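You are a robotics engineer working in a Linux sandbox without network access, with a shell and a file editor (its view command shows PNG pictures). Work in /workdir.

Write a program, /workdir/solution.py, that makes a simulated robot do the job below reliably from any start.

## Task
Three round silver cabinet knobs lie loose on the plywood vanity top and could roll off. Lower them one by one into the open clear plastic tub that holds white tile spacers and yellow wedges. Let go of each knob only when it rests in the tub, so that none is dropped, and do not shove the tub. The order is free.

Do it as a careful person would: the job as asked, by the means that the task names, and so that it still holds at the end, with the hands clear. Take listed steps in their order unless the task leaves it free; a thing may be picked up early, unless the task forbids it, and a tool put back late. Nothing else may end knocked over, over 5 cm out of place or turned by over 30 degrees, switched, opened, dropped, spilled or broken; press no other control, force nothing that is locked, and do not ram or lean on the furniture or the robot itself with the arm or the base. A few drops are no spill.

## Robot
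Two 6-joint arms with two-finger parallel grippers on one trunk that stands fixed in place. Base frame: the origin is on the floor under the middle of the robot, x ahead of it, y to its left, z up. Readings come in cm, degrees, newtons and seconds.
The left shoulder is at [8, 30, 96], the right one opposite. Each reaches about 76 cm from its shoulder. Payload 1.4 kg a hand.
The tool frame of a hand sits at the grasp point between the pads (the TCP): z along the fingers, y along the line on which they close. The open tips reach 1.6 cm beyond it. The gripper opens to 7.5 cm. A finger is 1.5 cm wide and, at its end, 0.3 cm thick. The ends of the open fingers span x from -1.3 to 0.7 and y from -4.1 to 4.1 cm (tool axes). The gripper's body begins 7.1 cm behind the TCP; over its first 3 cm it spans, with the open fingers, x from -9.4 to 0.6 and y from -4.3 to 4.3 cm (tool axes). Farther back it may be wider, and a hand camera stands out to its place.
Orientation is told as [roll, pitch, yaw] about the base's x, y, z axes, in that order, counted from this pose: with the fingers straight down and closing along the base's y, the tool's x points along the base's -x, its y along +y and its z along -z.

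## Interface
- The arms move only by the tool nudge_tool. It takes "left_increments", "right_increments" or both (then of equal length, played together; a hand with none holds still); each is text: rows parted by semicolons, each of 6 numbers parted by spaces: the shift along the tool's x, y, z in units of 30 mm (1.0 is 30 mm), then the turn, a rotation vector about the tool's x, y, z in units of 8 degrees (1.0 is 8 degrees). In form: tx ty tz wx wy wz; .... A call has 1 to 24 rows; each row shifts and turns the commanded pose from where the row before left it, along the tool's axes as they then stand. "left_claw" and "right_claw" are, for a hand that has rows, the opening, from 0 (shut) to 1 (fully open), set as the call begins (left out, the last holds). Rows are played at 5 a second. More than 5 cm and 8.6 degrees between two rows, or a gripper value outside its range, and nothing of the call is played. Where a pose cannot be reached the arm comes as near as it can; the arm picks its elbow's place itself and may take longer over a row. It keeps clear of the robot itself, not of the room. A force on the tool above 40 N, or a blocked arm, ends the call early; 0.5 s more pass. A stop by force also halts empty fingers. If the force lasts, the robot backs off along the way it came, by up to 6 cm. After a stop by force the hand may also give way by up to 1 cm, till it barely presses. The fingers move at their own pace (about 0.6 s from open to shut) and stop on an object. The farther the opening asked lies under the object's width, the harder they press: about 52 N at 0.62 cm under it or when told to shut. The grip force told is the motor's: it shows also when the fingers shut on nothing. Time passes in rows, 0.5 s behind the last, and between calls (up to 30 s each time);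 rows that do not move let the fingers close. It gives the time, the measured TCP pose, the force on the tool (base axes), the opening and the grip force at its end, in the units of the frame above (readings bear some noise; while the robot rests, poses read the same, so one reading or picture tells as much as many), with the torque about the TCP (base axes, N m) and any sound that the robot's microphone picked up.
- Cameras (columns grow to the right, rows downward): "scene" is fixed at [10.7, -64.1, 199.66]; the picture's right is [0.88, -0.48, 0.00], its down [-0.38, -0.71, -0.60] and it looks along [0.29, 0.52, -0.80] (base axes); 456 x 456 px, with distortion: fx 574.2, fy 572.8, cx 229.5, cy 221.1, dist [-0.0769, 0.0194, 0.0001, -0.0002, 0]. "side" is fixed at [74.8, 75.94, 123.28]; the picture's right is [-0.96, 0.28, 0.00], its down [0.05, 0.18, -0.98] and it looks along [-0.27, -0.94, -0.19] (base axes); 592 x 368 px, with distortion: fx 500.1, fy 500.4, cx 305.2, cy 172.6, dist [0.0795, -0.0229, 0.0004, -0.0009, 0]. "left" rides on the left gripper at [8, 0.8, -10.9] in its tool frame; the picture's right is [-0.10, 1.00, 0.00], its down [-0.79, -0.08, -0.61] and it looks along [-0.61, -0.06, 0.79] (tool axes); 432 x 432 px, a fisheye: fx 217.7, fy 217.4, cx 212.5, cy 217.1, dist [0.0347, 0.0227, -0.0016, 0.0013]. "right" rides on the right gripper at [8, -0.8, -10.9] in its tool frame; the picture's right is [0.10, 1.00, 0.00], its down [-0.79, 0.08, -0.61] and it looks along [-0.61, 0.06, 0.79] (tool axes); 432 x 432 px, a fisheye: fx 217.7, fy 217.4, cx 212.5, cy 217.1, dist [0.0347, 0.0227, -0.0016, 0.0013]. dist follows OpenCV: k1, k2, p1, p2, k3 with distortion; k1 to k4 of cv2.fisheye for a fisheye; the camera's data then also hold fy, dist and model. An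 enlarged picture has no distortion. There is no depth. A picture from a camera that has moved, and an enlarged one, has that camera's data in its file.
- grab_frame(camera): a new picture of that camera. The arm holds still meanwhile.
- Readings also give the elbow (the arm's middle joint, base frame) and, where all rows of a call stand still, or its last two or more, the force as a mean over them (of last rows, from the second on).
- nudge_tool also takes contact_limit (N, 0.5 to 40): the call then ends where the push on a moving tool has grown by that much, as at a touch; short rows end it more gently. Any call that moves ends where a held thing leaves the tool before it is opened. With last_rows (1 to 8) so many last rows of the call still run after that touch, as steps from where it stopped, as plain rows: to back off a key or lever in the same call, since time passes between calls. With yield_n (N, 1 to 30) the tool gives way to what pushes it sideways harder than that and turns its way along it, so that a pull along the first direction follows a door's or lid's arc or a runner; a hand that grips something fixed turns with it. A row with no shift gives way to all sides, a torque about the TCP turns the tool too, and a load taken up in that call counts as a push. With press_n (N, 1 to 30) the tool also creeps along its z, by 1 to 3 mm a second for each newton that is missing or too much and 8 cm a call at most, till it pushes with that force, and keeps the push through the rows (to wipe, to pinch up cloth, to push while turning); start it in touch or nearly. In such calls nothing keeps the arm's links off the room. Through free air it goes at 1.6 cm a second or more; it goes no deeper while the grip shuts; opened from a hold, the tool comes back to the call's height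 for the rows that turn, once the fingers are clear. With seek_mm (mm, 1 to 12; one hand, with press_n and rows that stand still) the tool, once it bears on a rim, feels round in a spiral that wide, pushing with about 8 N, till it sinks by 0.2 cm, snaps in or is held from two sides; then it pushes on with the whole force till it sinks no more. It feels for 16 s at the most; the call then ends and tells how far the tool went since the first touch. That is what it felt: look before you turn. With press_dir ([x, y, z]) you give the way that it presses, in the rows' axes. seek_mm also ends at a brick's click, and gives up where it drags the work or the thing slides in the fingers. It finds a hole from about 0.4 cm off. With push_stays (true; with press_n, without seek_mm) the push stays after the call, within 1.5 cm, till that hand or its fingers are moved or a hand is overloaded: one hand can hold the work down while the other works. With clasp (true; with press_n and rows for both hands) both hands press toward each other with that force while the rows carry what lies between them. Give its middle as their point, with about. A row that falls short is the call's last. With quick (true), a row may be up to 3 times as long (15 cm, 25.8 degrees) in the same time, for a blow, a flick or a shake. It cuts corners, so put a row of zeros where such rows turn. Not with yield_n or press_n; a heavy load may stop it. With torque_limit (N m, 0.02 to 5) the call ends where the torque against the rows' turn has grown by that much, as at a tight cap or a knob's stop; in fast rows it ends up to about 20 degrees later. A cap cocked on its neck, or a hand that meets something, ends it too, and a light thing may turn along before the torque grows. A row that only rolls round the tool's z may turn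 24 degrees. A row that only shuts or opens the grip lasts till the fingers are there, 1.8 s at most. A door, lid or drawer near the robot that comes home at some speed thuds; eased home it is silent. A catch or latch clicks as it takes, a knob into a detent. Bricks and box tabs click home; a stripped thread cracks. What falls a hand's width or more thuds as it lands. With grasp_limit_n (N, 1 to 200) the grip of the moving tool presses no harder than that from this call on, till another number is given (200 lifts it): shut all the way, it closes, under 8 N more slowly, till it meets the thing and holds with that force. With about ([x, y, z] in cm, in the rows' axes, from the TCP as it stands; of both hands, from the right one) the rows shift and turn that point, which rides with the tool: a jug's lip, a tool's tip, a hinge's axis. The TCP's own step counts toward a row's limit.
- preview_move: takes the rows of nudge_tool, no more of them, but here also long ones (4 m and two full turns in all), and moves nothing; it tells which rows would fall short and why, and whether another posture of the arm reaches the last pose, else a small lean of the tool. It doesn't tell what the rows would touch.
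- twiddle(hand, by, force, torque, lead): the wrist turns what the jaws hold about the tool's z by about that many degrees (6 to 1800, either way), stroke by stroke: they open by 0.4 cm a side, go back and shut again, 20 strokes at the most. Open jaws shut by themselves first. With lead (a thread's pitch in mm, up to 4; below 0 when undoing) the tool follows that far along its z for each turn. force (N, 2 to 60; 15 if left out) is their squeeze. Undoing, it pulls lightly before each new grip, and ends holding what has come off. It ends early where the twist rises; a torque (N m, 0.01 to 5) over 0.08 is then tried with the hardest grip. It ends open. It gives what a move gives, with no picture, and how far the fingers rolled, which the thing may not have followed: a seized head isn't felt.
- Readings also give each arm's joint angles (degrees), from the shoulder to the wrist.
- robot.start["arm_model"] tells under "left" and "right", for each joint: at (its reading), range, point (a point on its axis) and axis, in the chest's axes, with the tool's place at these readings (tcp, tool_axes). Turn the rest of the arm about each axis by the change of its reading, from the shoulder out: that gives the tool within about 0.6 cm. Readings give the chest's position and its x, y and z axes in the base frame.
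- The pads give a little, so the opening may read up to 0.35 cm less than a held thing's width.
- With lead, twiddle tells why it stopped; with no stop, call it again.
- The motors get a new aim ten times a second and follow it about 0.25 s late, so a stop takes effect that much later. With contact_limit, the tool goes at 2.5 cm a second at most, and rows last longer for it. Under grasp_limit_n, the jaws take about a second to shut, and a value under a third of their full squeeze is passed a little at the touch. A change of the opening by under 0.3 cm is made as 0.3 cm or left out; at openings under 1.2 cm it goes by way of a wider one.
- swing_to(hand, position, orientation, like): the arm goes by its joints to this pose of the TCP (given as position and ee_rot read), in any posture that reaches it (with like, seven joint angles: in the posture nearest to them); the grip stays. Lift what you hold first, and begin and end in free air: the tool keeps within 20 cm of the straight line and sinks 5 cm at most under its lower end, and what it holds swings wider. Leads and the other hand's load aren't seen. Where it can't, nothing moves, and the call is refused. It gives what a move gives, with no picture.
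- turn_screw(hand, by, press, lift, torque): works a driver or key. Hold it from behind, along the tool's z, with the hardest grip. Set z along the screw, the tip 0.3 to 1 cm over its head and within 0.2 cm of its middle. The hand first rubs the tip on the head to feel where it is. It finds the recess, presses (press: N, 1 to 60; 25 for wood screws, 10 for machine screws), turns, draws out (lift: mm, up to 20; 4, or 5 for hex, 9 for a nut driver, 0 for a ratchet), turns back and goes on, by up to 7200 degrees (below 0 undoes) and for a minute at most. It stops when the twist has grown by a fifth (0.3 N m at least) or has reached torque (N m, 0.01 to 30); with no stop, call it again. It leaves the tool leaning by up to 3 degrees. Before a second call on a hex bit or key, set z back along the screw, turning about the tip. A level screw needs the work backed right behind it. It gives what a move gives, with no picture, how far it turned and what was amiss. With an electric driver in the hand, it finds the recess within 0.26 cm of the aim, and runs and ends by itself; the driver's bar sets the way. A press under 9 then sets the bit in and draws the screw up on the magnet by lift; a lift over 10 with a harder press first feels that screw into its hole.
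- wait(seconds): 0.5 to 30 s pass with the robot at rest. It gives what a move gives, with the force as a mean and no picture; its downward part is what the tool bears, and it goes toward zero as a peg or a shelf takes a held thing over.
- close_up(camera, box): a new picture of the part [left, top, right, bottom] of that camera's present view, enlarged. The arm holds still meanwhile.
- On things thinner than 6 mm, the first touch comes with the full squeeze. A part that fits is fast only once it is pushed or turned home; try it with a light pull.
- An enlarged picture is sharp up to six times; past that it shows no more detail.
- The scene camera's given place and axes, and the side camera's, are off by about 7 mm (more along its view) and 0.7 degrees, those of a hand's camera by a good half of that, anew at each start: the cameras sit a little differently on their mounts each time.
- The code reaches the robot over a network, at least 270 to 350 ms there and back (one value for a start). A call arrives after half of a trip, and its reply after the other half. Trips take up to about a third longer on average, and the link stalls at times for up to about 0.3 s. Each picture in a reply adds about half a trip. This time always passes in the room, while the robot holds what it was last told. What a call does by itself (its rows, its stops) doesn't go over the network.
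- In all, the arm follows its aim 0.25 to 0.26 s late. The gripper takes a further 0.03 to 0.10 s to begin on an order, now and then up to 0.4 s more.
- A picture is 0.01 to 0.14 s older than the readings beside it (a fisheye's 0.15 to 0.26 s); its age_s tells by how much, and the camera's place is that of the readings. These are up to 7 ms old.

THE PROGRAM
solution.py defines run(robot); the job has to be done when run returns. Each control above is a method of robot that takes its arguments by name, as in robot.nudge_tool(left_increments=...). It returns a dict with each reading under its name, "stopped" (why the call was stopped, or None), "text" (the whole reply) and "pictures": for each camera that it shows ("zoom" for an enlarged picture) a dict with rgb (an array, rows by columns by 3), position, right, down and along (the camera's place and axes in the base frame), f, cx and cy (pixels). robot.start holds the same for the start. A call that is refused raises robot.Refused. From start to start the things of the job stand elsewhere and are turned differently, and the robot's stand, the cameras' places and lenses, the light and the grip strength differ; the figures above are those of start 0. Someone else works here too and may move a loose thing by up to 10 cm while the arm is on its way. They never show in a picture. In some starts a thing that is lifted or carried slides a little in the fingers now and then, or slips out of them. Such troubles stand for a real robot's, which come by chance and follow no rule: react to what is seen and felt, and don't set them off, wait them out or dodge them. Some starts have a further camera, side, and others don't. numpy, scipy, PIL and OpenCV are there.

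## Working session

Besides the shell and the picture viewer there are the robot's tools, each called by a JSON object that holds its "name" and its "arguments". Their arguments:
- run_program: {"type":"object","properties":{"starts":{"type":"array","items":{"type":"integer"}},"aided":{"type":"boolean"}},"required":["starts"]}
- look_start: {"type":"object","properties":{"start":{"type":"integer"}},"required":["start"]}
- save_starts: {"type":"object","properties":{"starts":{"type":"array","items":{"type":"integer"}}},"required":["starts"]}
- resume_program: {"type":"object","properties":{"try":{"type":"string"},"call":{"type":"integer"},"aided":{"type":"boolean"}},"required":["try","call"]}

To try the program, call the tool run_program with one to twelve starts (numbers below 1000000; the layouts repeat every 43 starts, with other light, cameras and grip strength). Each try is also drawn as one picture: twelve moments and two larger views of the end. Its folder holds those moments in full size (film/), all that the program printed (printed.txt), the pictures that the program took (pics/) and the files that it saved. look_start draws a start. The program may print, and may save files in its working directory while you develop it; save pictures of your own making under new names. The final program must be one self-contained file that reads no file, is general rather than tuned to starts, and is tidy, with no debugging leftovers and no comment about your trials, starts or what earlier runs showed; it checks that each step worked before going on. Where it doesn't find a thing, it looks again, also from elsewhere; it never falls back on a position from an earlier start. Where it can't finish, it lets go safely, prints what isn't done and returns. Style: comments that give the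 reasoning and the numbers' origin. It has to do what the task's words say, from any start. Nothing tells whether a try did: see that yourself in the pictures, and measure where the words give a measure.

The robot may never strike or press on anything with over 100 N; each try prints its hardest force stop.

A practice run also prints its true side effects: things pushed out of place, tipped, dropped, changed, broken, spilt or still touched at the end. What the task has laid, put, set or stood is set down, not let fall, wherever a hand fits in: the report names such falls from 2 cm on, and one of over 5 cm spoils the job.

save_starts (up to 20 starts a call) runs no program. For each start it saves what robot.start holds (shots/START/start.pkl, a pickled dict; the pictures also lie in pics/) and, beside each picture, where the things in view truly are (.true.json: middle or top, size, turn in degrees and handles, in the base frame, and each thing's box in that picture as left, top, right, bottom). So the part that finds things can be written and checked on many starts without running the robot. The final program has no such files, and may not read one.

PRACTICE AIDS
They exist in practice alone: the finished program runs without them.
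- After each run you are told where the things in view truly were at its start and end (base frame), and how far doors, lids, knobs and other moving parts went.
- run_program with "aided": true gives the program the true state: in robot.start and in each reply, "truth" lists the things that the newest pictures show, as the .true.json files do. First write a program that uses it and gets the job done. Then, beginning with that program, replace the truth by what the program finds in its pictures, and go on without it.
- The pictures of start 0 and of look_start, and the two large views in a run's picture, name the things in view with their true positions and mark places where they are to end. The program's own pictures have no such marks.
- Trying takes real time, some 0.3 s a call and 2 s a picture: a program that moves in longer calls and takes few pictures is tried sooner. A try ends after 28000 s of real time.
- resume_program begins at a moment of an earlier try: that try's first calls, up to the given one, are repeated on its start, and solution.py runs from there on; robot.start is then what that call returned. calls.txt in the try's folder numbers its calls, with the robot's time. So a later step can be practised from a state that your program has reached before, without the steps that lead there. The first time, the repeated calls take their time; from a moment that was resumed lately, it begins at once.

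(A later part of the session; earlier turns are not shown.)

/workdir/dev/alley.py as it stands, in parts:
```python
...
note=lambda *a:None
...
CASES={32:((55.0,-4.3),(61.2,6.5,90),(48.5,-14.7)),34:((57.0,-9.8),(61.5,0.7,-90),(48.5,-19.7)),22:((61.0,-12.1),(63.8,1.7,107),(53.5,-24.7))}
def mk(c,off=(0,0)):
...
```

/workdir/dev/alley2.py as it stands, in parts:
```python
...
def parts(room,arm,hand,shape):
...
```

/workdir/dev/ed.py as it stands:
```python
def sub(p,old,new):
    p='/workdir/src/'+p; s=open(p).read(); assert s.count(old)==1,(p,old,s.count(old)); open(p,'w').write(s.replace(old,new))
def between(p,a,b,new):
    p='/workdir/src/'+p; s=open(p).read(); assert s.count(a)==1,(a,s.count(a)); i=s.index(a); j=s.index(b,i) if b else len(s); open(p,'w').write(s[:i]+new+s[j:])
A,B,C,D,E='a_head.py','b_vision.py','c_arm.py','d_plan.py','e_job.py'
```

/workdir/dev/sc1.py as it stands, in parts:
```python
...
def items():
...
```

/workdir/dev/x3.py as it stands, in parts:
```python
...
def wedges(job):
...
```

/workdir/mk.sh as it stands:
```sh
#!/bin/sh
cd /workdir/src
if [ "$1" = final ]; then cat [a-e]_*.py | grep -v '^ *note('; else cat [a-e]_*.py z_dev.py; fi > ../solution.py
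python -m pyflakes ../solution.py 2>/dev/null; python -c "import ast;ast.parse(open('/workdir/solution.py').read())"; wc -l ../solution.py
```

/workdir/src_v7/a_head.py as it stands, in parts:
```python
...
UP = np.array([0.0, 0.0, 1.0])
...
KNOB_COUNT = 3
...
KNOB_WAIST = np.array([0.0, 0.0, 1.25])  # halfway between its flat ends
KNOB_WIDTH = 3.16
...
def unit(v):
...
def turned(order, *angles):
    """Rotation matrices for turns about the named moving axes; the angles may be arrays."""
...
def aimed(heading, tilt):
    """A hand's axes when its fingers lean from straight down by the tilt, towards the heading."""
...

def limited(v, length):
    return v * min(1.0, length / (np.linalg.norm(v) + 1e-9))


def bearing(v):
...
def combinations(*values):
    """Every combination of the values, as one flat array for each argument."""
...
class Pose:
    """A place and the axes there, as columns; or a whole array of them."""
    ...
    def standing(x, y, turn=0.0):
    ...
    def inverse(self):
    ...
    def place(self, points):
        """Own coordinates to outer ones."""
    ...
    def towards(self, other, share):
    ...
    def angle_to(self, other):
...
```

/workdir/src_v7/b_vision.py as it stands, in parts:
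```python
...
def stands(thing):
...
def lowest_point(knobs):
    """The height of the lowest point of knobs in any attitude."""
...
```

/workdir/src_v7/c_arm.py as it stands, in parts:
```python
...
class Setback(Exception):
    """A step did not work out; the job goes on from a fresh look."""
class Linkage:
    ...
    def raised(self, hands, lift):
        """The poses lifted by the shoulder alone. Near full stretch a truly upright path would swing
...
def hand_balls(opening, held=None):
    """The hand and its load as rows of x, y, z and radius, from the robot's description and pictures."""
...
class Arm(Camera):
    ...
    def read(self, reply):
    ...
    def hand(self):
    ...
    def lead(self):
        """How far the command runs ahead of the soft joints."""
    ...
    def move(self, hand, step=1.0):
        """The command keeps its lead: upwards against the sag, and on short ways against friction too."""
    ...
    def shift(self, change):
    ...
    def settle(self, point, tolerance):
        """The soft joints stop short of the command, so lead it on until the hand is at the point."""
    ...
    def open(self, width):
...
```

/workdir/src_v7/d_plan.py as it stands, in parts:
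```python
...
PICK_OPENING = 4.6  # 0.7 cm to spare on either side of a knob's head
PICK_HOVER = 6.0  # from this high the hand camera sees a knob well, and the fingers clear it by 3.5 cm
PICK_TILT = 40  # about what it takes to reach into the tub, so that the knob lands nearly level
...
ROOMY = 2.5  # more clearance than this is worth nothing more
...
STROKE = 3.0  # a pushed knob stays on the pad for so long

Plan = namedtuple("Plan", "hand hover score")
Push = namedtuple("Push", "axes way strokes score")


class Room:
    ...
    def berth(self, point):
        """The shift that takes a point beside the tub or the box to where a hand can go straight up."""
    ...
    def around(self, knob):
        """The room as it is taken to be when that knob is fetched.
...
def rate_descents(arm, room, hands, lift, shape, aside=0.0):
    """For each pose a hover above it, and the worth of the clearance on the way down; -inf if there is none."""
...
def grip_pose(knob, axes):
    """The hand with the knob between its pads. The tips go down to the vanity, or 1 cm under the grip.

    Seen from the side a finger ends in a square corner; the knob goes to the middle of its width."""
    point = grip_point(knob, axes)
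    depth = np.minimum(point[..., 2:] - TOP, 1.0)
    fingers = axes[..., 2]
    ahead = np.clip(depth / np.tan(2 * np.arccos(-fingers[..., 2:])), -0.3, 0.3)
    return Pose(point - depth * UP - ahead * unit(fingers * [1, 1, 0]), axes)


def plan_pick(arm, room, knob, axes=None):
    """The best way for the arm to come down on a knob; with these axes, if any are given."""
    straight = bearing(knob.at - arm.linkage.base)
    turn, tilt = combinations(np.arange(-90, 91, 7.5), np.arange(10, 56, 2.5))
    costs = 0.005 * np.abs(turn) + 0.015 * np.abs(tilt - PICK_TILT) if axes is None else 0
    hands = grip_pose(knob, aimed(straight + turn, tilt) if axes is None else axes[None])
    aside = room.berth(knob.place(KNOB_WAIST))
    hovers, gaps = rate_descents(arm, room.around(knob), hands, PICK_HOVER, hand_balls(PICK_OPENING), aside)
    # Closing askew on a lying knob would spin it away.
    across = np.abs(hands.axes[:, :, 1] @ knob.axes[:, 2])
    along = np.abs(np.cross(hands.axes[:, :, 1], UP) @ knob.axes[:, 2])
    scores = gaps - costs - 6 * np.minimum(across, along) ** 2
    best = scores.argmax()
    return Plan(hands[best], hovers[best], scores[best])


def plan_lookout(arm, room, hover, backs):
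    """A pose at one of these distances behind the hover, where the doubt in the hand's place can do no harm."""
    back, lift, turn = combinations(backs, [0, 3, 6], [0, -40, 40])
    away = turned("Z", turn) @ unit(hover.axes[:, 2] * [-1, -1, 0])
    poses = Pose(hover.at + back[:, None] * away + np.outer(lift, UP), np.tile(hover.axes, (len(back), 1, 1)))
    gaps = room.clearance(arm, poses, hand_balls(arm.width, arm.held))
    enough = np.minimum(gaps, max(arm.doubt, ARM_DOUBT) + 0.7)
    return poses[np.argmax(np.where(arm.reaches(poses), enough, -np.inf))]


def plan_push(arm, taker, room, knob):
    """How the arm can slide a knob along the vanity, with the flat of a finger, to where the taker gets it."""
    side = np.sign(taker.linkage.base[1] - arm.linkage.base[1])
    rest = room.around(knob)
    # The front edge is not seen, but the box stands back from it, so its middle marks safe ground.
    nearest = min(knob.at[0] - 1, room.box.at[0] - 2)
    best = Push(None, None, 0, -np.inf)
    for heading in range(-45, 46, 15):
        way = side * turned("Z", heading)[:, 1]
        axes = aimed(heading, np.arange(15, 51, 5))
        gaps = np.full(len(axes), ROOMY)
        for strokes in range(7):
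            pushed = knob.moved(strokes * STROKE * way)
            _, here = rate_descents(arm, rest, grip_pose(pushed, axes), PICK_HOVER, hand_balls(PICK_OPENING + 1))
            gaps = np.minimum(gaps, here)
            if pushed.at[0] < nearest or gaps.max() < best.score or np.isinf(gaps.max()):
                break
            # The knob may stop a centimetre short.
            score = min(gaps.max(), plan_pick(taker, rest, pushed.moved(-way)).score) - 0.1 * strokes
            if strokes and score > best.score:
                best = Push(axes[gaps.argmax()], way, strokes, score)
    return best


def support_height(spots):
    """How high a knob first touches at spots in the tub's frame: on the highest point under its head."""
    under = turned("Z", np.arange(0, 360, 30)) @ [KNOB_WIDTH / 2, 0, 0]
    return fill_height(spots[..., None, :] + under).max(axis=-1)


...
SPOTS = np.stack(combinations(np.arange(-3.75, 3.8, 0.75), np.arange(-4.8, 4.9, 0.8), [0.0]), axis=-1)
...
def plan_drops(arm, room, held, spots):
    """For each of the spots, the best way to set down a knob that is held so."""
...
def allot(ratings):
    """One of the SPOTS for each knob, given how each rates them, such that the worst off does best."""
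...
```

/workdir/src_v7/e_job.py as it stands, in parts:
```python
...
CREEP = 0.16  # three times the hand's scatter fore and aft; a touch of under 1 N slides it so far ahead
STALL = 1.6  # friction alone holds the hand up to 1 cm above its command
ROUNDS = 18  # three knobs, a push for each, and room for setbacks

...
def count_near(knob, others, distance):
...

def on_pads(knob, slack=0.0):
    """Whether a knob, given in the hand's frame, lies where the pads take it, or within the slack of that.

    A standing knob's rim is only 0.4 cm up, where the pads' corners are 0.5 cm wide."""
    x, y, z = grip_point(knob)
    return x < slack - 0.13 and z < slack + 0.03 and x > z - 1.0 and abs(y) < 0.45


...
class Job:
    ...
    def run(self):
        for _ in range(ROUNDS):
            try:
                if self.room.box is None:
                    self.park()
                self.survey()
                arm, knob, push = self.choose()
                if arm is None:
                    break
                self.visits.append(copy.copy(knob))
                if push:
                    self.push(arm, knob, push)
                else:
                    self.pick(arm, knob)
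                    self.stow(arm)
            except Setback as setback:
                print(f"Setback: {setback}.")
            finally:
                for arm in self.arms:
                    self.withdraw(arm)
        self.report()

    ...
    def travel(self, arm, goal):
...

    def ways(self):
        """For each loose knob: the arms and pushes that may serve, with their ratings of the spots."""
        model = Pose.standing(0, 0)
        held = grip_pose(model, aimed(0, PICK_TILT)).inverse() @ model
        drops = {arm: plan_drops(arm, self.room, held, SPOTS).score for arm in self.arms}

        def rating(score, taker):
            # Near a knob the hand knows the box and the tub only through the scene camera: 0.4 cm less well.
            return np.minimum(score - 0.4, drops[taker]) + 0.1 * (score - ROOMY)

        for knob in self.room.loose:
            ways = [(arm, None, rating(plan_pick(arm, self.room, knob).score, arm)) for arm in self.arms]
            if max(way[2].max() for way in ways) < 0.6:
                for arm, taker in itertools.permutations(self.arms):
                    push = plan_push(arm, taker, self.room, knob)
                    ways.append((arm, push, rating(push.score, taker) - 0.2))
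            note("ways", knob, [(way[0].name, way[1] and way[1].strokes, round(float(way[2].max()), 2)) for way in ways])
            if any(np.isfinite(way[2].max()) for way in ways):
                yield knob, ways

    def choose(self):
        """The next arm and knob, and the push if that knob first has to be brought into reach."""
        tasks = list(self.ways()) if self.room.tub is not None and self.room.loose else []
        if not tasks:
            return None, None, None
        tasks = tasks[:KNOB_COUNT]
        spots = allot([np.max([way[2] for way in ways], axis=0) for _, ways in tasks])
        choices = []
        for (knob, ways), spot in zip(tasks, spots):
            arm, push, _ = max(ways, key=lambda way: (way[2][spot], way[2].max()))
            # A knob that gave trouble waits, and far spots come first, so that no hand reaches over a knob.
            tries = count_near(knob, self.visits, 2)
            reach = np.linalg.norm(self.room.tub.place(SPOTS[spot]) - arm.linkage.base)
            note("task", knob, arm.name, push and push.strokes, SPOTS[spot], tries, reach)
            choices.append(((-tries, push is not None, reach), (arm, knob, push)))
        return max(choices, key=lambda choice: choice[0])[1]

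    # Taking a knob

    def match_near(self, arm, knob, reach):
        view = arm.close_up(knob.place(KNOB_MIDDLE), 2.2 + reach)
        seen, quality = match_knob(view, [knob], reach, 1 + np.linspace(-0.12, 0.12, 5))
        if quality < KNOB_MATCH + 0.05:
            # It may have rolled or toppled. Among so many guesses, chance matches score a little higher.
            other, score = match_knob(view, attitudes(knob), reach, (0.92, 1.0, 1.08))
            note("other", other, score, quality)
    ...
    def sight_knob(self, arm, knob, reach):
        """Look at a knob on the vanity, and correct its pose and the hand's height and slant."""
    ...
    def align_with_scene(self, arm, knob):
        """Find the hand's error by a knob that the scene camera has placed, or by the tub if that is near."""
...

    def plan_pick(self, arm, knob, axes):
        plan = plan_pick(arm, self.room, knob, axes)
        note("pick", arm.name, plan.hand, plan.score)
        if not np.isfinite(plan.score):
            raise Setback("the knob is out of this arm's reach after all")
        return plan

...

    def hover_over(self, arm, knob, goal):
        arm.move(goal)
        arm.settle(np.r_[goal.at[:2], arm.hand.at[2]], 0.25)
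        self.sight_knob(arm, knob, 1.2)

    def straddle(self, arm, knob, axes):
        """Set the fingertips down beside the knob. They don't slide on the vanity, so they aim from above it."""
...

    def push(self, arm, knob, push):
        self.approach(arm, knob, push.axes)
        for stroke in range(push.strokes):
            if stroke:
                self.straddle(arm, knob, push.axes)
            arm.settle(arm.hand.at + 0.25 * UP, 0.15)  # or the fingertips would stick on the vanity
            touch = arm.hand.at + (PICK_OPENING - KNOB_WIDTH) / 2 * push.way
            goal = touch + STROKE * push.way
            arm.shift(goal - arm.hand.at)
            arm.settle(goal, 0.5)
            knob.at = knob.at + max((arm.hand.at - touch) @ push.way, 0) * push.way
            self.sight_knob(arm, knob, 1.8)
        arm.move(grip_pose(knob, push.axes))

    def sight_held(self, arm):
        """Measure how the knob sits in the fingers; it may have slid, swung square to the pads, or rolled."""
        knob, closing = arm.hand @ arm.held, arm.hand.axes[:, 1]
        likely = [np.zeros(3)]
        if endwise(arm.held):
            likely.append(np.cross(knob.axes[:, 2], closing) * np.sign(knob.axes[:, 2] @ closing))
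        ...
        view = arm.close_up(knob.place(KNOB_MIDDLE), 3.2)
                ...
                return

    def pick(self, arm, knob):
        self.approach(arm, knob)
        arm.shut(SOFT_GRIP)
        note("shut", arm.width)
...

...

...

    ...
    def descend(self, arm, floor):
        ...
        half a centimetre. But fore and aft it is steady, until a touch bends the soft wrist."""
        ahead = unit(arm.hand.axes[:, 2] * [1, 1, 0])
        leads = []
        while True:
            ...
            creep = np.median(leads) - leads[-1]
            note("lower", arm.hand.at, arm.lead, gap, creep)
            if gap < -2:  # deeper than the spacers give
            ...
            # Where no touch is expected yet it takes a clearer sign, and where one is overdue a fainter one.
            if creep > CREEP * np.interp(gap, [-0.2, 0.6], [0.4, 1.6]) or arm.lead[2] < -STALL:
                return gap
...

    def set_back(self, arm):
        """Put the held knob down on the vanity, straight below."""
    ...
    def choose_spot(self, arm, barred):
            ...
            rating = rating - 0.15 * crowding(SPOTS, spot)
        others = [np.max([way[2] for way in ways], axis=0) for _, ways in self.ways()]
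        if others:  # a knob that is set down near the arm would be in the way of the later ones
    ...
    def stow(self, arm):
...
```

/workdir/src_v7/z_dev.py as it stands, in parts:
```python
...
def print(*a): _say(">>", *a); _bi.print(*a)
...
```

```bash
cd /workdir/dev && cat > e80.py <<'E'
from ed import *
# A: ease off before the fingers open
between(E,'''        ahead = unit(arm.hand.axes[:, 2] * [1, 1, 0])
        leads = []''','''    def set_back''','''        ahead = heading_of(arm.hand.axes)
        leads = []
        while True:
            gap = lowest_point(arm.hand @ arm.held) - floor
            leads.append(arm.lead)
            creep, _, pressure = (np.median(leads, axis=0) - arm.lead) @ np.c_[ahead, np.cross(UP, ahead), UP]
            note("lower", arm.hand.at, arm.lead, gap, creep)
            if gap < -2:  # deeper than the spacers give
                return np.inf
            # Where no touch is expected yet it takes a clearer sign, and where one is overdue a fainter one.
            if creep > CREEP * np.interp(gap, [-0.2, 0.6], [0.4, 1.6]) or arm.lead[2] < -STALL:
                # With the command left so low, the fingers would sink as they open, and pry up the wedges.
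                arm.shift(max(pressure + PLAY, 0.1) * UP)
                note("eased", arm.hand.at, arm.lead, lowest_point(arm.hand @ arm.held) - floor - gap)
                return gap
            arm.shift(-np.clip(gap / 3, 0.2, 1.0) * UP)

''')
sub(E,'''            creep, _, pressure = (np.median(leads, axis=0) - arm.lead) @ np.c_[ahead, np.cross(UP, ahead), UP]
''','''            bend = np.median(leads, axis=0) - arm.lead
''')
sub(E,'gap, creep)','gap, bend @ ahead)')
sub(E,'if creep > CREEP','if bend @ ahead > CREEP')
sub(E,'max(pressure + PLAY, 0.1)','max(bend[2] + PLAY, 0.1)')
sub(E,'''ROUNDS = 18''','''PLAY = 0.5  # about half of the way that the command turns back before the hand follows
ROUNDS = 18''')
sub(A,'''def limited(v, length):''','''def heading_of(axes):
    """The level direction in which a hand's fingers lean."""
    return unit(axes[..., 2] * [1, 1, 0])


def limited(v, length):''')
sub(D,'''    fingers = axes[..., 2]
    ahead = np.clip(depth / np.tan(2 * np.arccos(-fingers[..., 2:])), -0.3, 0.3)
    return Pose(point - depth * UP - ahead * unit(fingers * [1, 1, 0]), axes)
''','''    ahead = np.clip(depth / np.tan(2 * np.arccos(-axes[..., 2:, 2])), -0.3, 0.3)
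    return Pose(point - depth * UP - ahead * heading_of(axes), axes)


def rake_pose(knob, axes):
    """The hand with its nearly shut fingers just beyond a standing knob's neck, like a fork.

    Narrow and high up, they need 0.6 cm less room on either side than for a grip."""
    return Pose(knob.at + 1.3 * UP + 1.4 * heading_of(axes), axes)


GRIP = Stance(PICK_OPENING, grip_pose)
RAKE = Stance(2.0, rake_pose)
''')
sub(D,'unit(hover.axes[:, 2] * [-1, -1, 0])','-heading_of(hover.axes)')
sub(D,'''Push = namedtuple("Push", "axes way strokes score")''','''Stance = namedtuple("Stance", "opening pose")
Slide = namedtuple("Slide", "stance axes way strokes score")''')
sub(D,'def plan_pick(arm, room, knob, axes=None):','def plan_pick(arm, room, knob, stance=GRIP, axes=None):')
sub(D,'hands = grip_pose(knob, aimed(straight','hands = stance.pose(knob, aimed(straight')
sub(D,'PICK_HOVER, hand_balls(PICK_OPENING), aside)','PICK_HOVER, hand_balls(stance.opening), aside)')
between(D,'def plan_push(','def support_height','''def plan_slide(arm, taker, room, knob, stance):
    """How the arm can slide a knob along the vanity to where the taker gets it.

    It rakes the knob back out of a tight spot, or pushes it over to the other arm with the flat of a finger."""
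    side = np.sign(taker.linkage.base[1] - arm.linkage.base[1])
    rest = room.around(knob)
    # The front edge is not seen, but the box stands back from it, so its middle marks safe ground.
    nearest = min(knob.at[0] - 1, room.box.at[0] - 2)
    shape = hand_balls(stance.opening + (stance is GRIP))  # a pushing hand is half a centimetre off centre
    best = Slide(stance, None, None, 0, -np.inf)
    for heading in np.arange(-45, 46, 15 if stance is GRIP else 5):
        way = turned("Z", heading) @ ([0, side, 0] if stance is GRIP else [-1, 0, 0])
        axes = aimed(heading, np.arange(15, 51, 5))
        gaps = np.full(len(axes), ROOMY)
        for strokes in range(7):
            moved = knob.moved(strokes * STROKE * way)
            aside = room.berth(moved.place(KNOB_WAIST))
            gaps = np.minimum(gaps, rate_descents(arm, rest, stance.pose(moved, axes), PICK_HOVER, shape, aside)[1])
            if moved.at[0] < nearest or gaps.max() - 0.1 * strokes < best.score or np.isinf(gaps.max()):
                break
            # The knob may stop a centimetre short.
            score = min(gaps.max(), plan_pick(taker, rest, moved.moved(-way)).score) - 0.1 * strokes
            if strokes and score > best.score:
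                best = Slide(stance, axes[gaps.argmax()], way, strokes, score)
    return best


''')
between(E,'''            ways = [(arm, None, rating(plan_pick''','''            note("ways"''','''            picks = {arm: plan_pick(arm, self.room, knob).score for arm in self.arms}
            ways = [(arm, None, rating(picks[arm], arm)) for arm in self.arms]
            if max(way[2].max() for way in ways) < 0.6:
                for arm, taker, stance in itertools.product(self.arms, self.arms, (GRIP, RAKE)):
                    if picks[taker] < 1 and (stands(knob) if stance is RAKE else arm is not taker):
                        slide = plan_slide(arm, taker, self.room, knob, stance)
                        ways.append((arm, slide, rating(slide.score, taker) - 0.2))
''')
sub(E,'way[1] and way[1].strokes, round','way[1] and (way[1].stance.opening, way[1].strokes), round')
sub(E,'the arms and pushes that may serve','the arms and slides that may serve')
sub(E,'and the push if that knob','and the slide if that knob')
sub(E,'arm, push, _ = max','arm, slide, _ = max')
sub(E,'push and push.strokes, SPOTS','slide and (slide.stance.opening, slide.strokes), SPOTS')
sub(E,'(-tries, push is not None, reach), (arm, knob, push)','(-tries, slide is not None, reach), (arm, knob, slide)')
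sub(E,'arm, knob, push = self.choose()','arm, knob, slide = self.choose()')
sub(E,'''                if push:
                    self.push(arm, knob, push)
                else:
                    self.pick(arm, knob)
                    self.stow(arm)
''','''                if slide is None:
                    self.pick(arm, knob)
                    self.stow(arm)
                elif slide.stance is RAKE:
                    self.rake(arm, knob, slide)
                else:
                    self.push(arm, knob, slide)
''')
sub(E,'a push for each','a slide for each')
between(E,'    def plan_pick(self','    def hover_over','''    def plan_pick(self, arm, knob, stance, axes):
        plan = plan_pick(arm, self.room, knob, stance, axes)
        note("pick", arm.name, plan.hand, plan.score)
        if not np.isfinite(plan.score):
            raise Setback("the knob is out of this arm's reach after all")
        return plan

    def approach(self, arm, knob, stance, axes=None):
        """Bring the fingers to just above the knob, and give their axes."""
        arm.open(stance.opening)
        hover = self.plan_pick(arm, knob, stance, axes).hover
        lookout = plan_lookout(arm, self.room, hover, (0, 3, 6, 9))
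        if not np.allclose(lookout.at, hover.at):
            self.travel(arm, lookout)
            self.align_with_scene(arm, knob)
        for attempt in range(3):
            plan = self.plan_pick(arm, knob, stance, axes)
            if attempt and np.linalg.norm(plan.hover.at - arm.hand.at) < 3 and plan.hover.angle_to(arm.hand) < 10:
                break
            self.travel(arm, plan.hover)
            if attempt == 0:
                self.align_with_scene(arm, knob)
            self.sight_knob(arm, knob, arm.doubt + 2.5)
        # At half the height the tips are still above the knob, and its place is seen to a millimetre.
        self.hover_over(arm, knob, stance.pose(knob, plan.hand.axes).towards(plan.hover, 0.5))
        return plan.hand.axes

''')
between(E,'    def push(self','    def sight_held','''    def push(self, arm, knob, slide):
        self.approach(arm, knob, GRIP, slide.axes)
        for _ in range(slide.strokes):
            self.straddle(arm, knob, slide.axes)
            arm.settle(arm.hand.at + 0.25 * UP, 0.15)  # or the fingertips would stick on the vanity
            touch = arm.hand.at + (PICK_OPENING - KNOB_WIDTH) / 2 * slide.way
            goal = touch + STROKE * slide.way
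            arm.shift(goal - arm.hand.at)
            arm.settle(goal, 0.5)
            knob.at = knob.at + max((arm.hand.at - touch) @ slide.way, 0) * slide.way
            self.sight_knob(arm, knob, 1.8)
        arm.move(grip_pose(knob, slide.axes))

    def rake(self, arm, knob, slide):
        self.approach(arm, knob, RAKE, slide.axes)
        self.hover_over(arm, knob, arm.linkage.raised(rake_pose(knob, slide.axes), 1.2))
        begin = rake_pose(knob, slide.axes).at
        arm.settle(begin, 0.2)
        note("hook", arm.hand.inverse() @ knob, arm.hand.at - begin, arm.lead)
        # The hand sinks as it is drawn back, so it goes by half strokes and is set right after each.
        for way in np.outer(np.arange(0.5, slide.strokes + 0.6, 0.5), STROKE * slide.way):
            before = arm.hand.at
            arm.shift(begin + way - before)
            note("drawn", arm.hand.at - begin - way, arm.lead)
            arm.settle(begin + way, 0.3)
            knob.at = knob.at + (arm.hand.at - before) * [1, 1, 0]
            self.sight_knob(arm, knob, 1.8)
            note("raked", (knob.at - arm.hand.at) @ turned("Z", bearing(-slide.way)), arm.lead)
        arm.open(RAKE.opening + 1)  # or the knob might stay wedged between the fingers

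''')
sub(E,'''        self.approach(arm, knob)
        arm.shut''','''        self.straddle(arm, knob, self.approach(arm, knob, GRIP))
        arm.shut''')
E
python e80.py && cd .. && ./mk.sh && cd dev && cat lib.py | head -20 && cat > alley5.py <<'E'
from alley import *
import time
for c in CASES:
  for off in ((0,0),(1,0),(-1,0),(0,1),(0,-1)):
    room,knob=mk(c,off); t=time.time(); out=[]
    for arm in arms:
        out.append('%s pick %.2f'%(arm.name[0],plan_pick(arm,room,knob).score))
    for arm in arms:
        for taker in arms:
            s=plan_slide(arm,taker,room,knob,RAKE)
            out.append('%s>%s %s'%(arm.name[0],taker.name[0],'-' if s.axes is None else '%.2f n%d h%.0f t%.0f'%(s.score,s.strokes,bearing(s.axes[:,2]),np.degrees(np.arccos(-s.axes[2,2])))))
    print(c,off,' | '.join(out),'%.1fs'%(time.time()-t))
E
OMP_NUM_THREADS=1 python alley5.py
```

```text
1790 ../solution.py
import glob

for _f in ('a_head','b_vision','c_arm','d_plan'): exec(compile(open(f'/workdir/src/{_f}.py').read(),_f,'exec'))
from common import *
np.set_printoptions(precision=2,suppress=True,linewidth=200)
def overlay(shape,pose,half=None,size=500,extra=None):
    v=shape.view; P,uv,n=shape.drawn(pose); c=(uv.min(0)+uv.max(0))/2; h=(uv.max(0)-uv.min(0)).max()*0.7 if half is None else half*v.scale(pose.at); k=size/2/h
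    M=np.array([[k,0,size/2-k*c[0]],[0,k,size/2-k*c[1]]]); im=cv2.warpAffine(v.rgb.astype(np.uint8),M,(size,size),flags=cv2.INTER_CUBIC)
    for u,m in zip((uv-c)*k+size/2,n):
        cv2.circle(im,tuple(int(round(x)) for x in u),2,(0,255,0),-1); cv2.line(im,tuple(int(round(x)) for x in u),tuple(int(round(x)) for x in u+5*m),(0,0,255),1)
    if extra is not None:
        for u in (v.project(extra)-c)*k+size/2: cv2.circle(im,tuple(int(round(x)) for x in u),1,(255,0,255),-1)
    return im
def rim(pose,inset=0,z=7.8):
    h=TUB_HALF-inset; r=TUB_CORNER-inset; P=[]
    for k,(sx,sy) in enumerate(((1,1),(-1,1),(-1,-1),(1,-1))):
        for a in np.linspace(k*90,k*90+90,6): P.append([(h[0]-r)*sx+r*math.cos(math.radians(a)),(h[1]-r)*sy+r*math.sin(math.radians(a)),z])
    P=np.array(P); Q=np.roll(P,-1,0); out=[]
    for a,b in zip(P,Q): out+=list(np.linspace(a,b,max(2,int(np.linalg.norm(a-b)/0.5))))
    return pose.place(np.array(out))
32 (0, 0) l pick -0.20 | r pick -0.21 | l>l 0.96 n2 h-15 t50 | l>r 0.96 n2 h-15 t50 | r>l 0.55 n2 h-20 t45 | r>r 0.55 n2 h-20 t45 0.6s
32 (1, 0) l pick -0.18 | r pick -0.23 | l>l 0.96 n2 h-15 t50 | l>r 0.96 n2 h-15 t50 | r>l 0.57 n2 h-20 t45 | r>r 0.57 n2 h-20 t45 0.6s
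32 (-1, 0) l pick -0.15 | r pick -0.18 | l>l 0.96 n2 h-15 t50 | l>r 0.96 n2 h-15 t50 | r>l 0.53 n2 h-20 t45 | r>r 0.53 n2 h-20 t45 0.7s
32 (0, 1) l pick -0.15 | r pick -0.15 | l>l 0.96 n2 h-15 t50 | l>r 0.96 n2 h-15 t50 | r>l 0.55 n2 h-20 t45 | r>r 0.55 n2 h-20 t45 0.6s
32 (0, -1) l pick -0.14 | r pick -0.27 | l>l 0.96 n2 h-15 t50 | l>r 0.95 n2 h-15 t50 | r>l 0.55 n2 h-20 t45 | r>r 0.55 n2 h-20 t45 0.6s
34 (0, 0) l pick -inf | r pick -inf | l>l - | l>r - | r>l -0.08 n2 h-10 t45 | r>r -0.08 n2 h-10 t45 0.2s
34 (1, 0) l pick -inf | r pick -inf | l>l - | l>r - | r>l -0.08 n2 h-10 t45 | r>r -0.08 n2 h-10 t45 0.2s
34 (-1, 0) l pick -inf | r pick -inf | l>l -0.66 n2 h-15 t50 | l>r -0.66 n2 h-15 t50 | r>l -0.08 n2 h-10 t45 | r>r -0.09 n2 h-10 t45 0.3s
34 (0, 1) l pick -inf | r pick -inf | l>l -0.66 n2 h-15 t50 | l>r -0.66 n2 h-15 t50 | r>l -0.08 n2 h-10 t45 | r>r -0.13 n2 h-10 t45 0.2s
34 (0, -1) l pick -inf | r pick -inf | l>l - | l>r - | r>l -0.08 n2 h-10 t45 | r>r -0.08 n2 h-10 t45 0.2s
22 (0, 0) l pick -inf | r pick 1.76 | l>l - | l>r - | r>l 1.96 n3 h0 t45 | r>r 1.96 n3 h0 t45 0.4s
22 (1, 0) l pick -inf | r pick 1.75 | l>l - | l>r - | r>l 1.96 n3 h0 t45 | r>r 1.96 n3 h0 t45 0.4s
22 (-1, 0) l pick -inf | r pick 1.74 | l>l - | l>r - | r>l 1.96 n3 h0 t45 | r>r 1.96 n3 h0 t45 0.4s
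22 (0, 1) l pick -inf | r pick 1.67 | l>l - | l>r - | r>l 1.96 n3 h0 t45 | r>r 1.96 n3 h0 t45 0.4s
22 (0, -1) l pick -inf | r pick 1.79 | l>l - | l>r - | r>l 1.96 n3 h0 t45 | r>r 1.96 n3 h0 t45 0.4s
```

```bash
cd /workdir/dev && cat > alley6.py <<'E'
from alley import *
exec(open('alley2.py').read().split('for c in')[0].split('\n',1)[1])
for c,st in ((34,RAKE),(32,GRIP),(32,RAKE)):
  room,knob=mk(c); rm=room.around(knob)
  for arm in arms:
    h,t=combinations(np.arange(-45,20,2.5),np.arange(20,61,2.5))
    H=st.pose(knob,aimed(h,t)); aside=room.berth(knob.place(KNOB_WAIST))
    hov,g=rate_descents(arm,rm,H,PICK_HOVER,hand_balls(st.opening),aside)
    b=g.argmax(); print(c,st.opening,arm.name,'worth %.2f h%.1f t%.1f'%(g[b],h[b],t[b]),aside)
    for s in (0,0.3,0.65,1): print('   ',s,*parts(rm,arm,H[b].towards(hov[b],s),hand_balls(st.opening)))
    if st is RAKE:
      for n in (1,2,3): print('   stroke',n,*parts(rm,arm,H[b].moved(-3*n*heading_of(H.axes[b])),hand_balls(st.opening)))
E
OMP_NUM_THREADS=1 python alley6.py
```

```text
34 2.0 left worth 0.38 h-10.0 t55.0 [0. 0. 0.]
    0 tub 0.72 at [ -1.7   2.9 -10.2] r1.6 box 0.79 at [  7.7  -0.8 -12.9] r1.6
    0.3 tub 1.17 at [ 0.7  3.2 -6.5] r-0.0 box 0.97 at [ -5.2  -2.9 -10.2] r1.6
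    0.65 tub 0.54 at [ 0.7  2.7 -5.1] r-0.0 box 1.14 at [ -5.2  -2.9 -10.2] r1.6
    1 tub 1.21 at [ 0.4  2.1 -3.6] r-0.0 box 1.31 at [ -5.2  -2.9 -10.2] r1.6
   stroke 1 tub 0.66 at [-5.4  2.4 -4.4] r-0.0 box 0.79 at [  7.7  -0.8 -12.9] r1.6
   stroke 2 tub 0.79 at [  7.7  -0.8 -12.9] r1.6 box 0.79 at [  7.7  -0.8 -12.9] r1.6
   stroke 3 tub 0.79 at [  7.7  -0.8 -12.9] r1.6 box 0.79 at [  7.7  -0.8 -12.9] r1.6
34 2.0 right worth 0.16 h-7.5 t45.0 [0. 0. 0.]
    0 tub 0.66 at [-0.1  4.3 -8.7] r0.0 box 0.70 at [ -1.7  -2.9 -10.2] r1.6
    0.3 tub 0.66 at [ 0.7  3.2 -6.5] r-0.0 box 0.61 at [ -1.7  -2.9 -10.2] r1.6
    0.65 tub 0.65 at [ 0.7  2.7 -5.1] r-0.0 box 0.52 at [ -1.7  -2.9 -10.2] r1.6
    1 tub 1.73 at [ 0.2  1.6 -2.2] r-0.0 box 0.43 at [ -1.7  -2.9 -10.2] r1.6
   stroke 1 tub 0.80 at [-5.4  2.4 -4.4] r-0.0 box 0.78 at [ -5.2  -2.9 -10.2] r1.6
   stroke 2 tub 1.30 at [-5.4  2.4 -4.4] r-0.0 box 0.87 at [ -8.7  -2.9 -10.2] r1.6
   stroke 3 tub 3.38 at [  7.7  -0.8 -12.9] r1.6 box 1.37 at [ -8.7  -2.9 -10.2] r1.6
32 4.6 left worth 0.15 h-15.0 t37.5 [0. 0. 0.]
    0 tub 0.42 at [-6.8  4.  -5.1] r-0.0 box 1.22 at [-10.8  -1.9 -18.2] r4.0
    0.3 tub 0.48 at [-4.5  3.4 -3.6] r-0.0 box 1.39 at [ -5.2  -2.9 -10.2] r1.6
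    0.65 tub 0.80 at [ 0.5  3.7 -4.3] r-0.0 box 1.57 at [ -5.2  -2.9 -10.2] r1.6
    1 tub 0.51 at [ 0.3  3.2 -2.9] r-0.0 box 1.75 at [ -5.2  -2.9 -10.2] r1.6
32 4.6 right worth 0.21 h-15.0 t30.0 [0. 0. 0.]
    0 tub 0.48 at [-6.8  4.  -5.1] r-0.0 box 1.16 at [ -5.2  -2.9 -10.2] r1.6
    0.3 tub 0.72 at [-4.5  3.4 -3.6] r-0.0 box 0.94 at [ -5.2  -2.9 -10.2] r1.6
    0.65 tub 0.45 at [ 0.4  3.4 -3.6] r-0.0 box 0.70 at [ -5.2  -2.9 -10.2] r1.6
    1 tub 0.45 at [ 0.2  2.9 -2.2] r-0.0 box 0.48 at [ -5.2  -2.9 -10.2] r1.6
32 2.0 left worth 1.30 h-15.0 t47.5 [0. 0. 0.]
    0 tub 1.46 at [ -1.7   2.9 -10.2] r1.6 box 1.30 at [ -8.7  -2.9 -10.2] r1.6
    0.3 tub 1.70 at [ 0.7  3.2 -6.5] r-0.0 box 1.34 at [ -8.7  -2.9 -10.2] r1.6
    0.65 tub 1.30 at [ 0.5  2.4 -4.4] r-0.0 box 1.55 at [ -8.7  -2.9 -10.2] r1.6
    1 tub 1.87 at [ 0.2  1.9 -2.9] r-0.0 box 1.91 at [ -5.2  -2.9 -10.2] r1.6
   stroke 1 tub 1.14 at [-5.4  2.4 -4.4] r-0.0 box 1.54 at [ -8.7  -2.9 -10.2] r1.6
   stroke 2 tub 2.35 at [-5.4  2.4 -4.4] r-0.0 box 2.42 at [ -8.7  -2.9 -10.2] r1.6
   stroke 3 tub 2.74 at [  7.7  -0.8 -12.9] r1.6 box 2.74 at [  7.7  -0.8 -12.9] r1.6
32 2.0 right worth 0.89 h-22.5 t52.5 [0. 0. 0.]
    0 tub 1.03 at [ -1.7   2.9 -10.2] r1.6 box 1.36 at [ -8.7  -2.9 -10.2] r1.6
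    0.3 tub 1.41 at [ 0.7  3.2 -6.5] r-0.0 box 1.11 at [ -8.7  -2.9 -10.2] r1.6
    0.65 tub 0.95 at [ 0.7  2.7 -5.1] r-0.0 box 0.89 at [ -8.7  -2.9 -10.2] r1.6
    1 tub 1.79 at [ 0.2  1.9 -2.9] r-0.0 box 1.59 at [ -8.7  -2.9 -10.2] r1.6
   stroke 1 tub 0.98 at [-5.4  2.4 -4.3] r-0.0 box 1.44 at [  7.7  -0.8 -12.9] r1.6
   stroke 2 tub 1.44 at [  7.7  -0.8 -12.9] r1.6 box 1.44 at [  7.7  -0.8 -12.9] r1.6
   stroke 3 tub 1.44 at [  7.7  -0.8 -12.9] r1.6 box 1.44 at [  7.7  -0.8 -12.9] r1.6
```

```bash
cd /workdir/dev && cat > e81.py <<'E'
from ed import *
sub(D,'''Plan = namedtuple("Plan", "hand hover score")
Stance = namedtuple("Stance", "opening pose")
Slide = namedtuple("Slide", "stance axes way strokes score")''','''Stance = namedtuple("Stance", "opening pose")
Task = namedtuple("Task", "arm knob stance taker")  # with a taker, the arm only slides the knob to where that gets it
Plan = namedtuple("Plan", "hand hover score way strokes", defaults=(None, 0))''')
between(D,'def plan_pick(','    # Closing askew','''def plan_pick(arm, room, knob):
    """The best way for the arm to come down on a knob."""
    turn, tilt = combinations(np.arange(-90, 91, 7.5), np.arange(10, 56, 2.5))
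    hands = grip_pose(knob, aimed(bearing(knob.at - arm.linkage.base) + turn, tilt))
    aside = room.berth(knob.place(KNOB_WAIST))
    hovers, gaps = rate_descents(arm, room.around(knob), hands, PICK_HOVER, hand_balls(PICK_OPENING), aside)
''')
sub(D,'scores = gaps - costs - 6','scores = gaps - 0.005 * np.abs(turn) - 0.015 * np.abs(tilt - PICK_TILT) - 6')
between(D,'def plan_slide(','def support_height','''def plan_slide(arm, room, knob, stance, taker):
    """How the arm can slide a knob along the vanity to where the taker gets it.

    It rakes the knob back out of a tight spot, or pushes it over to the other arm with the flat of a finger."""
    if stance is RAKE:
        direction, turn_step, shape = [-1, 0, 0], 2.5, hand_balls(stance.opening)
    else:  # the knob lies against one finger, so the hand is half a centimetre off centre
        direction, turn_step, shape = [0, np.sign(taker.linkage.base[1]), 0], 15, hand_balls(stance.opening + 1)
    rest = room.around(knob)
    # The front edge is not seen, but the box stands back from it, so its middle marks safe ground.
    nearest = min(knob.at[0] - 1, room.box.at[0] - 2)
    best = Plan(None, None, -np.inf)
    tilts = np.arange(15, 53, 2.5)
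    for heading in sorted(np.arange(-45, 46, turn_step), key=abs):
        way, axes = turned("Z", heading) @ direction, aimed(heading, tilts)
        costs = 0.005 * np.abs(tilts - PICK_TILT)
        hands = stance.pose(knob, axes)
        hovers, gaps = rate_descents(arm, rest, hands, PICK_HOVER, shape, room.berth(knob.place(KNOB_WAIST)))
        for strokes in range(1, 7):
            shift, bound = strokes * STROKE * way, np.max(gaps - costs) - 0.1 * strokes
            if knob.at[0] + shift[0] < nearest or bound <= best.score:
                break
            gaps = np.minimum(gaps, rate_descents(arm, rest, hands.moved(shift), PICK_HOVER, shape)[1])
            # The knob may stop a centimetre short.
            scores = np.minimum(gaps - costs, plan_pick(taker, rest, knob.moved(shift - way)).score) - 0.1 * strokes
            if scores.max() > best.score:
                chosen = np.argmax(gaps - costs)
                best = Plan(hands[chosen], hovers[chosen], scores.max(), way, strokes)
    return best


def plan_task(room, task):
    arm, knob, stance, taker = task
    return plan_pick(arm, room, knob) if taker is None else plan_slide(arm, room, knob, stance, taker)


''')
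between(E,'    def ways(self)','    # Taking a knob','''    def options(self):
        """For each loose knob that can be got at: the tasks that may serve, with their ratings of the spots."""
        model = Pose.standing(0, 0)
        held = grip_pose(model, aimed(0, PICK_TILT)).inverse() @ model
        drops = {arm: plan_drops(arm, self.room, held, SPOTS).score for arm in self.arms}

        def rating(score, taker):
            # Near a knob the hand knows the box and the tub only through the scene camera: 0.4 cm less well.
            return np.minimum(score - 0.4, drops[taker]) + 0.1 * (score - ROOMY)

        for knob in self.room.loose:
            picks = {arm: plan_pick(arm, self.room, knob).score for arm in self.arms}
            ratings = {Task(arm, knob, GRIP, None): rating(picks[arm], arm) for arm in self.arms}
            if np.max(list(ratings.values())) < 0.6:
                for arm, stance, taker in itertools.product(self.arms, (GRIP, RAKE), self.arms):
                    if picks[taker] < 1 and (stands(knob) if stance is RAKE else arm is not taker):
                        task = Task(arm, knob, stance, taker)
                        ratings[task] = rating(plan_task(self.room, task).score, taker) - 0.2
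            note("ways", knob, [(t.arm.name[0], t.taker and (t.stance.opening, t.taker.name[0]), round(float(r.max()), 2)) for t, r in ratings.items()])
            if np.isfinite(np.max(list(ratings.values()))):
                yield ratings

    def choose(self):
        """The next task, if there is one."""
        options = list(self.options())[:KNOB_COUNT] if self.room.tub is not None and self.room.loose else []
        if not options:
            return None
        choices = []
        for ratings, spot in zip(options, allot([best_of(ratings) for ratings in options])):
            task = max(ratings, key=lambda task: (ratings[task][spot], ratings[task].max()))
            # A knob that gave trouble waits, and far spots come first, so that no hand reaches over a knob.
            tries = count_near(task.knob, self.visits, 2)
            reach = np.linalg.norm(self.room.tub.place(SPOTS[spot]) - task.arm.linkage.base)
            note("task", task.knob, task.arm.name, task.taker and task.stance.opening, SPOTS[spot], tries, reach)
            choices.append((task, (-tries, task.taker is not None, reach)))
        return max(choices, key=by_score)[0]

''')
sub(E,'np.max(list(ratings.values())) < 0.6','best_of(ratings).max() < 0.6')
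sub(E,'np.isfinite(np.max(list(ratings.values())))','np.isfinite(best_of(ratings).max())')
sub(E,'''def on_pads(''','''def best_of(ratings):
    return np.max(list(ratings.values()), axis=0)


def on_pads(''')
sub(E,'others = [np.max([way[2] for way in ways], axis=0) for _, ways in self.ways()]','others = [best_of(ratings) for ratings in self.options()]')
between(E,'                arm, knob, slide = self.choose()','            except Setback','''                task = self.choose()
                if task is None:
                    break
                self.visits.append(copy.copy(task.knob))
                plan = self.approach(task)
                if task.taker is None:
                    self.pick(task.arm, task.knob, plan)
                    self.stow(task.arm)
                elif task.stance is RAKE:
                    self.rake(task.arm, task.knob, plan)
                else:
                    self.push(task.arm, task.knob, plan)
''')
between(E,'    def plan_pick(self','    def hover_over','''    def plan(self, task):
        plan = plan_task(self.room, task)
        if not np.isfinite(plan.score):
            raise Setback("the knob is out of this arm's reach after all")
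        note("pick", task.arm.name, plan.hand, plan.score, plan.strokes)
        return plan

    def approach(self, task):
        """Bring the fingers to just above the knob, and give the plan as it stands then."""
        arm, knob, stance, _ = task
        arm.open(stance.opening)
        hover = self.plan(task).hover
        lookout = plan_lookout(arm, self.room, hover, (0, 3, 6, 9))
        if not np.allclose(lookout.at, hover.at):
            self.travel(arm, lookout)
            self.align_with_scene(arm, knob)
        for attempt in range(3):
            plan = self.plan(task)
            if attempt and np.linalg.norm(plan.hover.at - arm.hand.at) < 3 and plan.hover.angle_to(arm.hand) < 10:
                break
            self.travel(arm, plan.hover)
            if attempt == 0:
                self.align_with_scene(arm, knob)
            self.sight_knob(arm, knob, arm.doubt + 2.5)
        # At half the height the tips are still above the knob, and its place is seen to a millimetre.
        self.hover_over(arm, knob, stance.pose(knob, plan.hand.axes).towards(plan.hover, 0.5))
        return plan

''')
sub(E,'''    def push(self, arm, knob, slide):
        self.approach(arm, knob, GRIP, slide.axes)
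''','''    def push(self, arm, knob, plan):
''')
sub(E,'''    def rake(self, arm, knob, slide):
        self.approach(arm, knob, RAKE, slide.axes)
''','''    def rake(self, arm, knob, plan):
''')
sub(E,'''    def pick(self, arm, knob):
        self.straddle(arm, knob, self.approach(arm, knob, GRIP))
''','''    def pick(self, arm, knob, plan):
        self.straddle(arm, knob, plan.hand.axes)
''')
p='/workdir/src/'+E; s=open(p).read(); s=s.replace('slide.axes','plan.hand.axes').replace('slide.way','plan.way').replace('slide.strokes','plan.strokes'); open(p,'w').write(s)
E
python e81.py && cd .. && ./mk.sh && cd dev && sed -i 's/plan_slide(arm,taker,room,knob,RAKE)/plan_slide(arm,room,knob,RAKE,taker)/; s/s.axes is None/s.hand is None/; s/s\.axes\[/s.hand.axes[/g' alley5.py && OMP_NUM_THREADS=1 python alley5.py
```

```text
1799 ../solution.py
32 (0, 0) l pick -0.20 | r pick -0.21 | l>l 0.96 n2 h-13 t47 | l>r 0.92 n2 h-15 t40 | r>l 0.63 n2 h-22 t52 | r>r 0.63 n2 h-22 t52 1.0s
32 (1, 0) l pick -0.18 | r pick -0.23 | l>l 0.96 n2 h-13 t47 | l>r 0.92 n2 h-15 t42 | r>l 0.64 n2 h-22 t52 | r>r 0.64 n2 h-22 t52 0.9s
32 (-1, 0) l pick -0.15 | r pick -0.18 | l>l 0.96 n2 h-13 t47 | l>r 0.92 n2 h-15 t40 | r>l 0.61 n2 h-22 t52 | r>r 0.61 n2 h-22 t52 1.0s
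32 (0, 1) l pick -0.15 | r pick -0.15 | l>l 0.96 n2 h-13 t47 | l>r 0.92 n2 h-15 t40 | r>l 0.62 n2 h-22 t52 | r>r 0.62 n2 h-22 t52 0.9s
32 (0, -1) l pick -0.14 | r pick -0.27 | l>l 0.96 n2 h-13 t47 | l>r 0.92 n2 h-15 t42 | r>l 0.63 n2 h-22 t52 | r>r 0.63 n2 h-22 t52 0.9s
34 (0, 0) l pick -inf | r pick -inf | l>l -0.00 n2 h-10 t53 | l>r -0.00 n2 h-10 t53 | r>l -0.10 n2 h-10 t45 | r>r -0.10 n2 h-10 t45 0.4s
34 (1, 0) l pick -inf | r pick -inf | l>l -0.70 n2 h-15 t53 | l>r -0.70 n2 h-15 t53 | r>l -0.10 n2 h-10 t45 | r>r -0.10 n2 h-10 t45 0.3s
34 (-1, 0) l pick -inf | r pick -inf | l>l 0.00 n2 h-10 t53 | l>r -0.09 n2 h-10 t53 | r>l -0.10 n2 h-10 t45 | r>r -0.10 n2 h-10 t45 0.4s
34 (0, 1) l pick -inf | r pick -inf | l>l 0.08 n2 h-7 t53 | l>r -0.02 n3 h-7 t53 | r>l -0.10 n2 h-10 t45 | r>r -0.13 n2 h-10 t45 0.4s
34 (0, -1) l pick -inf | r pick -inf | l>l -0.71 n2 h-15 t53 | l>r -0.71 n2 h-15 t53 | r>l -0.10 n2 h-10 t45 | r>r -0.10 n2 h-10 t45 0.4s
22 (0, 0) l pick -inf | r pick 1.76 | l>l - | l>r - | r>l 2.00 n3 h0 t48 | r>r 2.00 n3 h0 t48 0.3s
22 (1, 0) l pick -inf | r pick 1.75 | l>l - | l>r - | r>l 2.00 n3 h0 t48 | r>r 2.00 n3 h0 t48 0.4s
22 (-1, 0) l pick -inf | r pick 1.74 | l>l - | l>r - | r>l 2.00 n3 h0 t48 | r>r 1.99 n3 h0 t48 0.3s
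22 (0, 1) l pick -inf | r pick 1.67 | l>l - | l>r - | r>l 2.00 n3 h0 t48 | r>r 1.97 n3 h0 t48 0.3s
22 (0, -1) l pick -inf | r pick 1.79 | l>l - | l>r - | r>l 2.00 n3 h0 t48 | r>r 2.00 n3 h0 t48 0.3s
```

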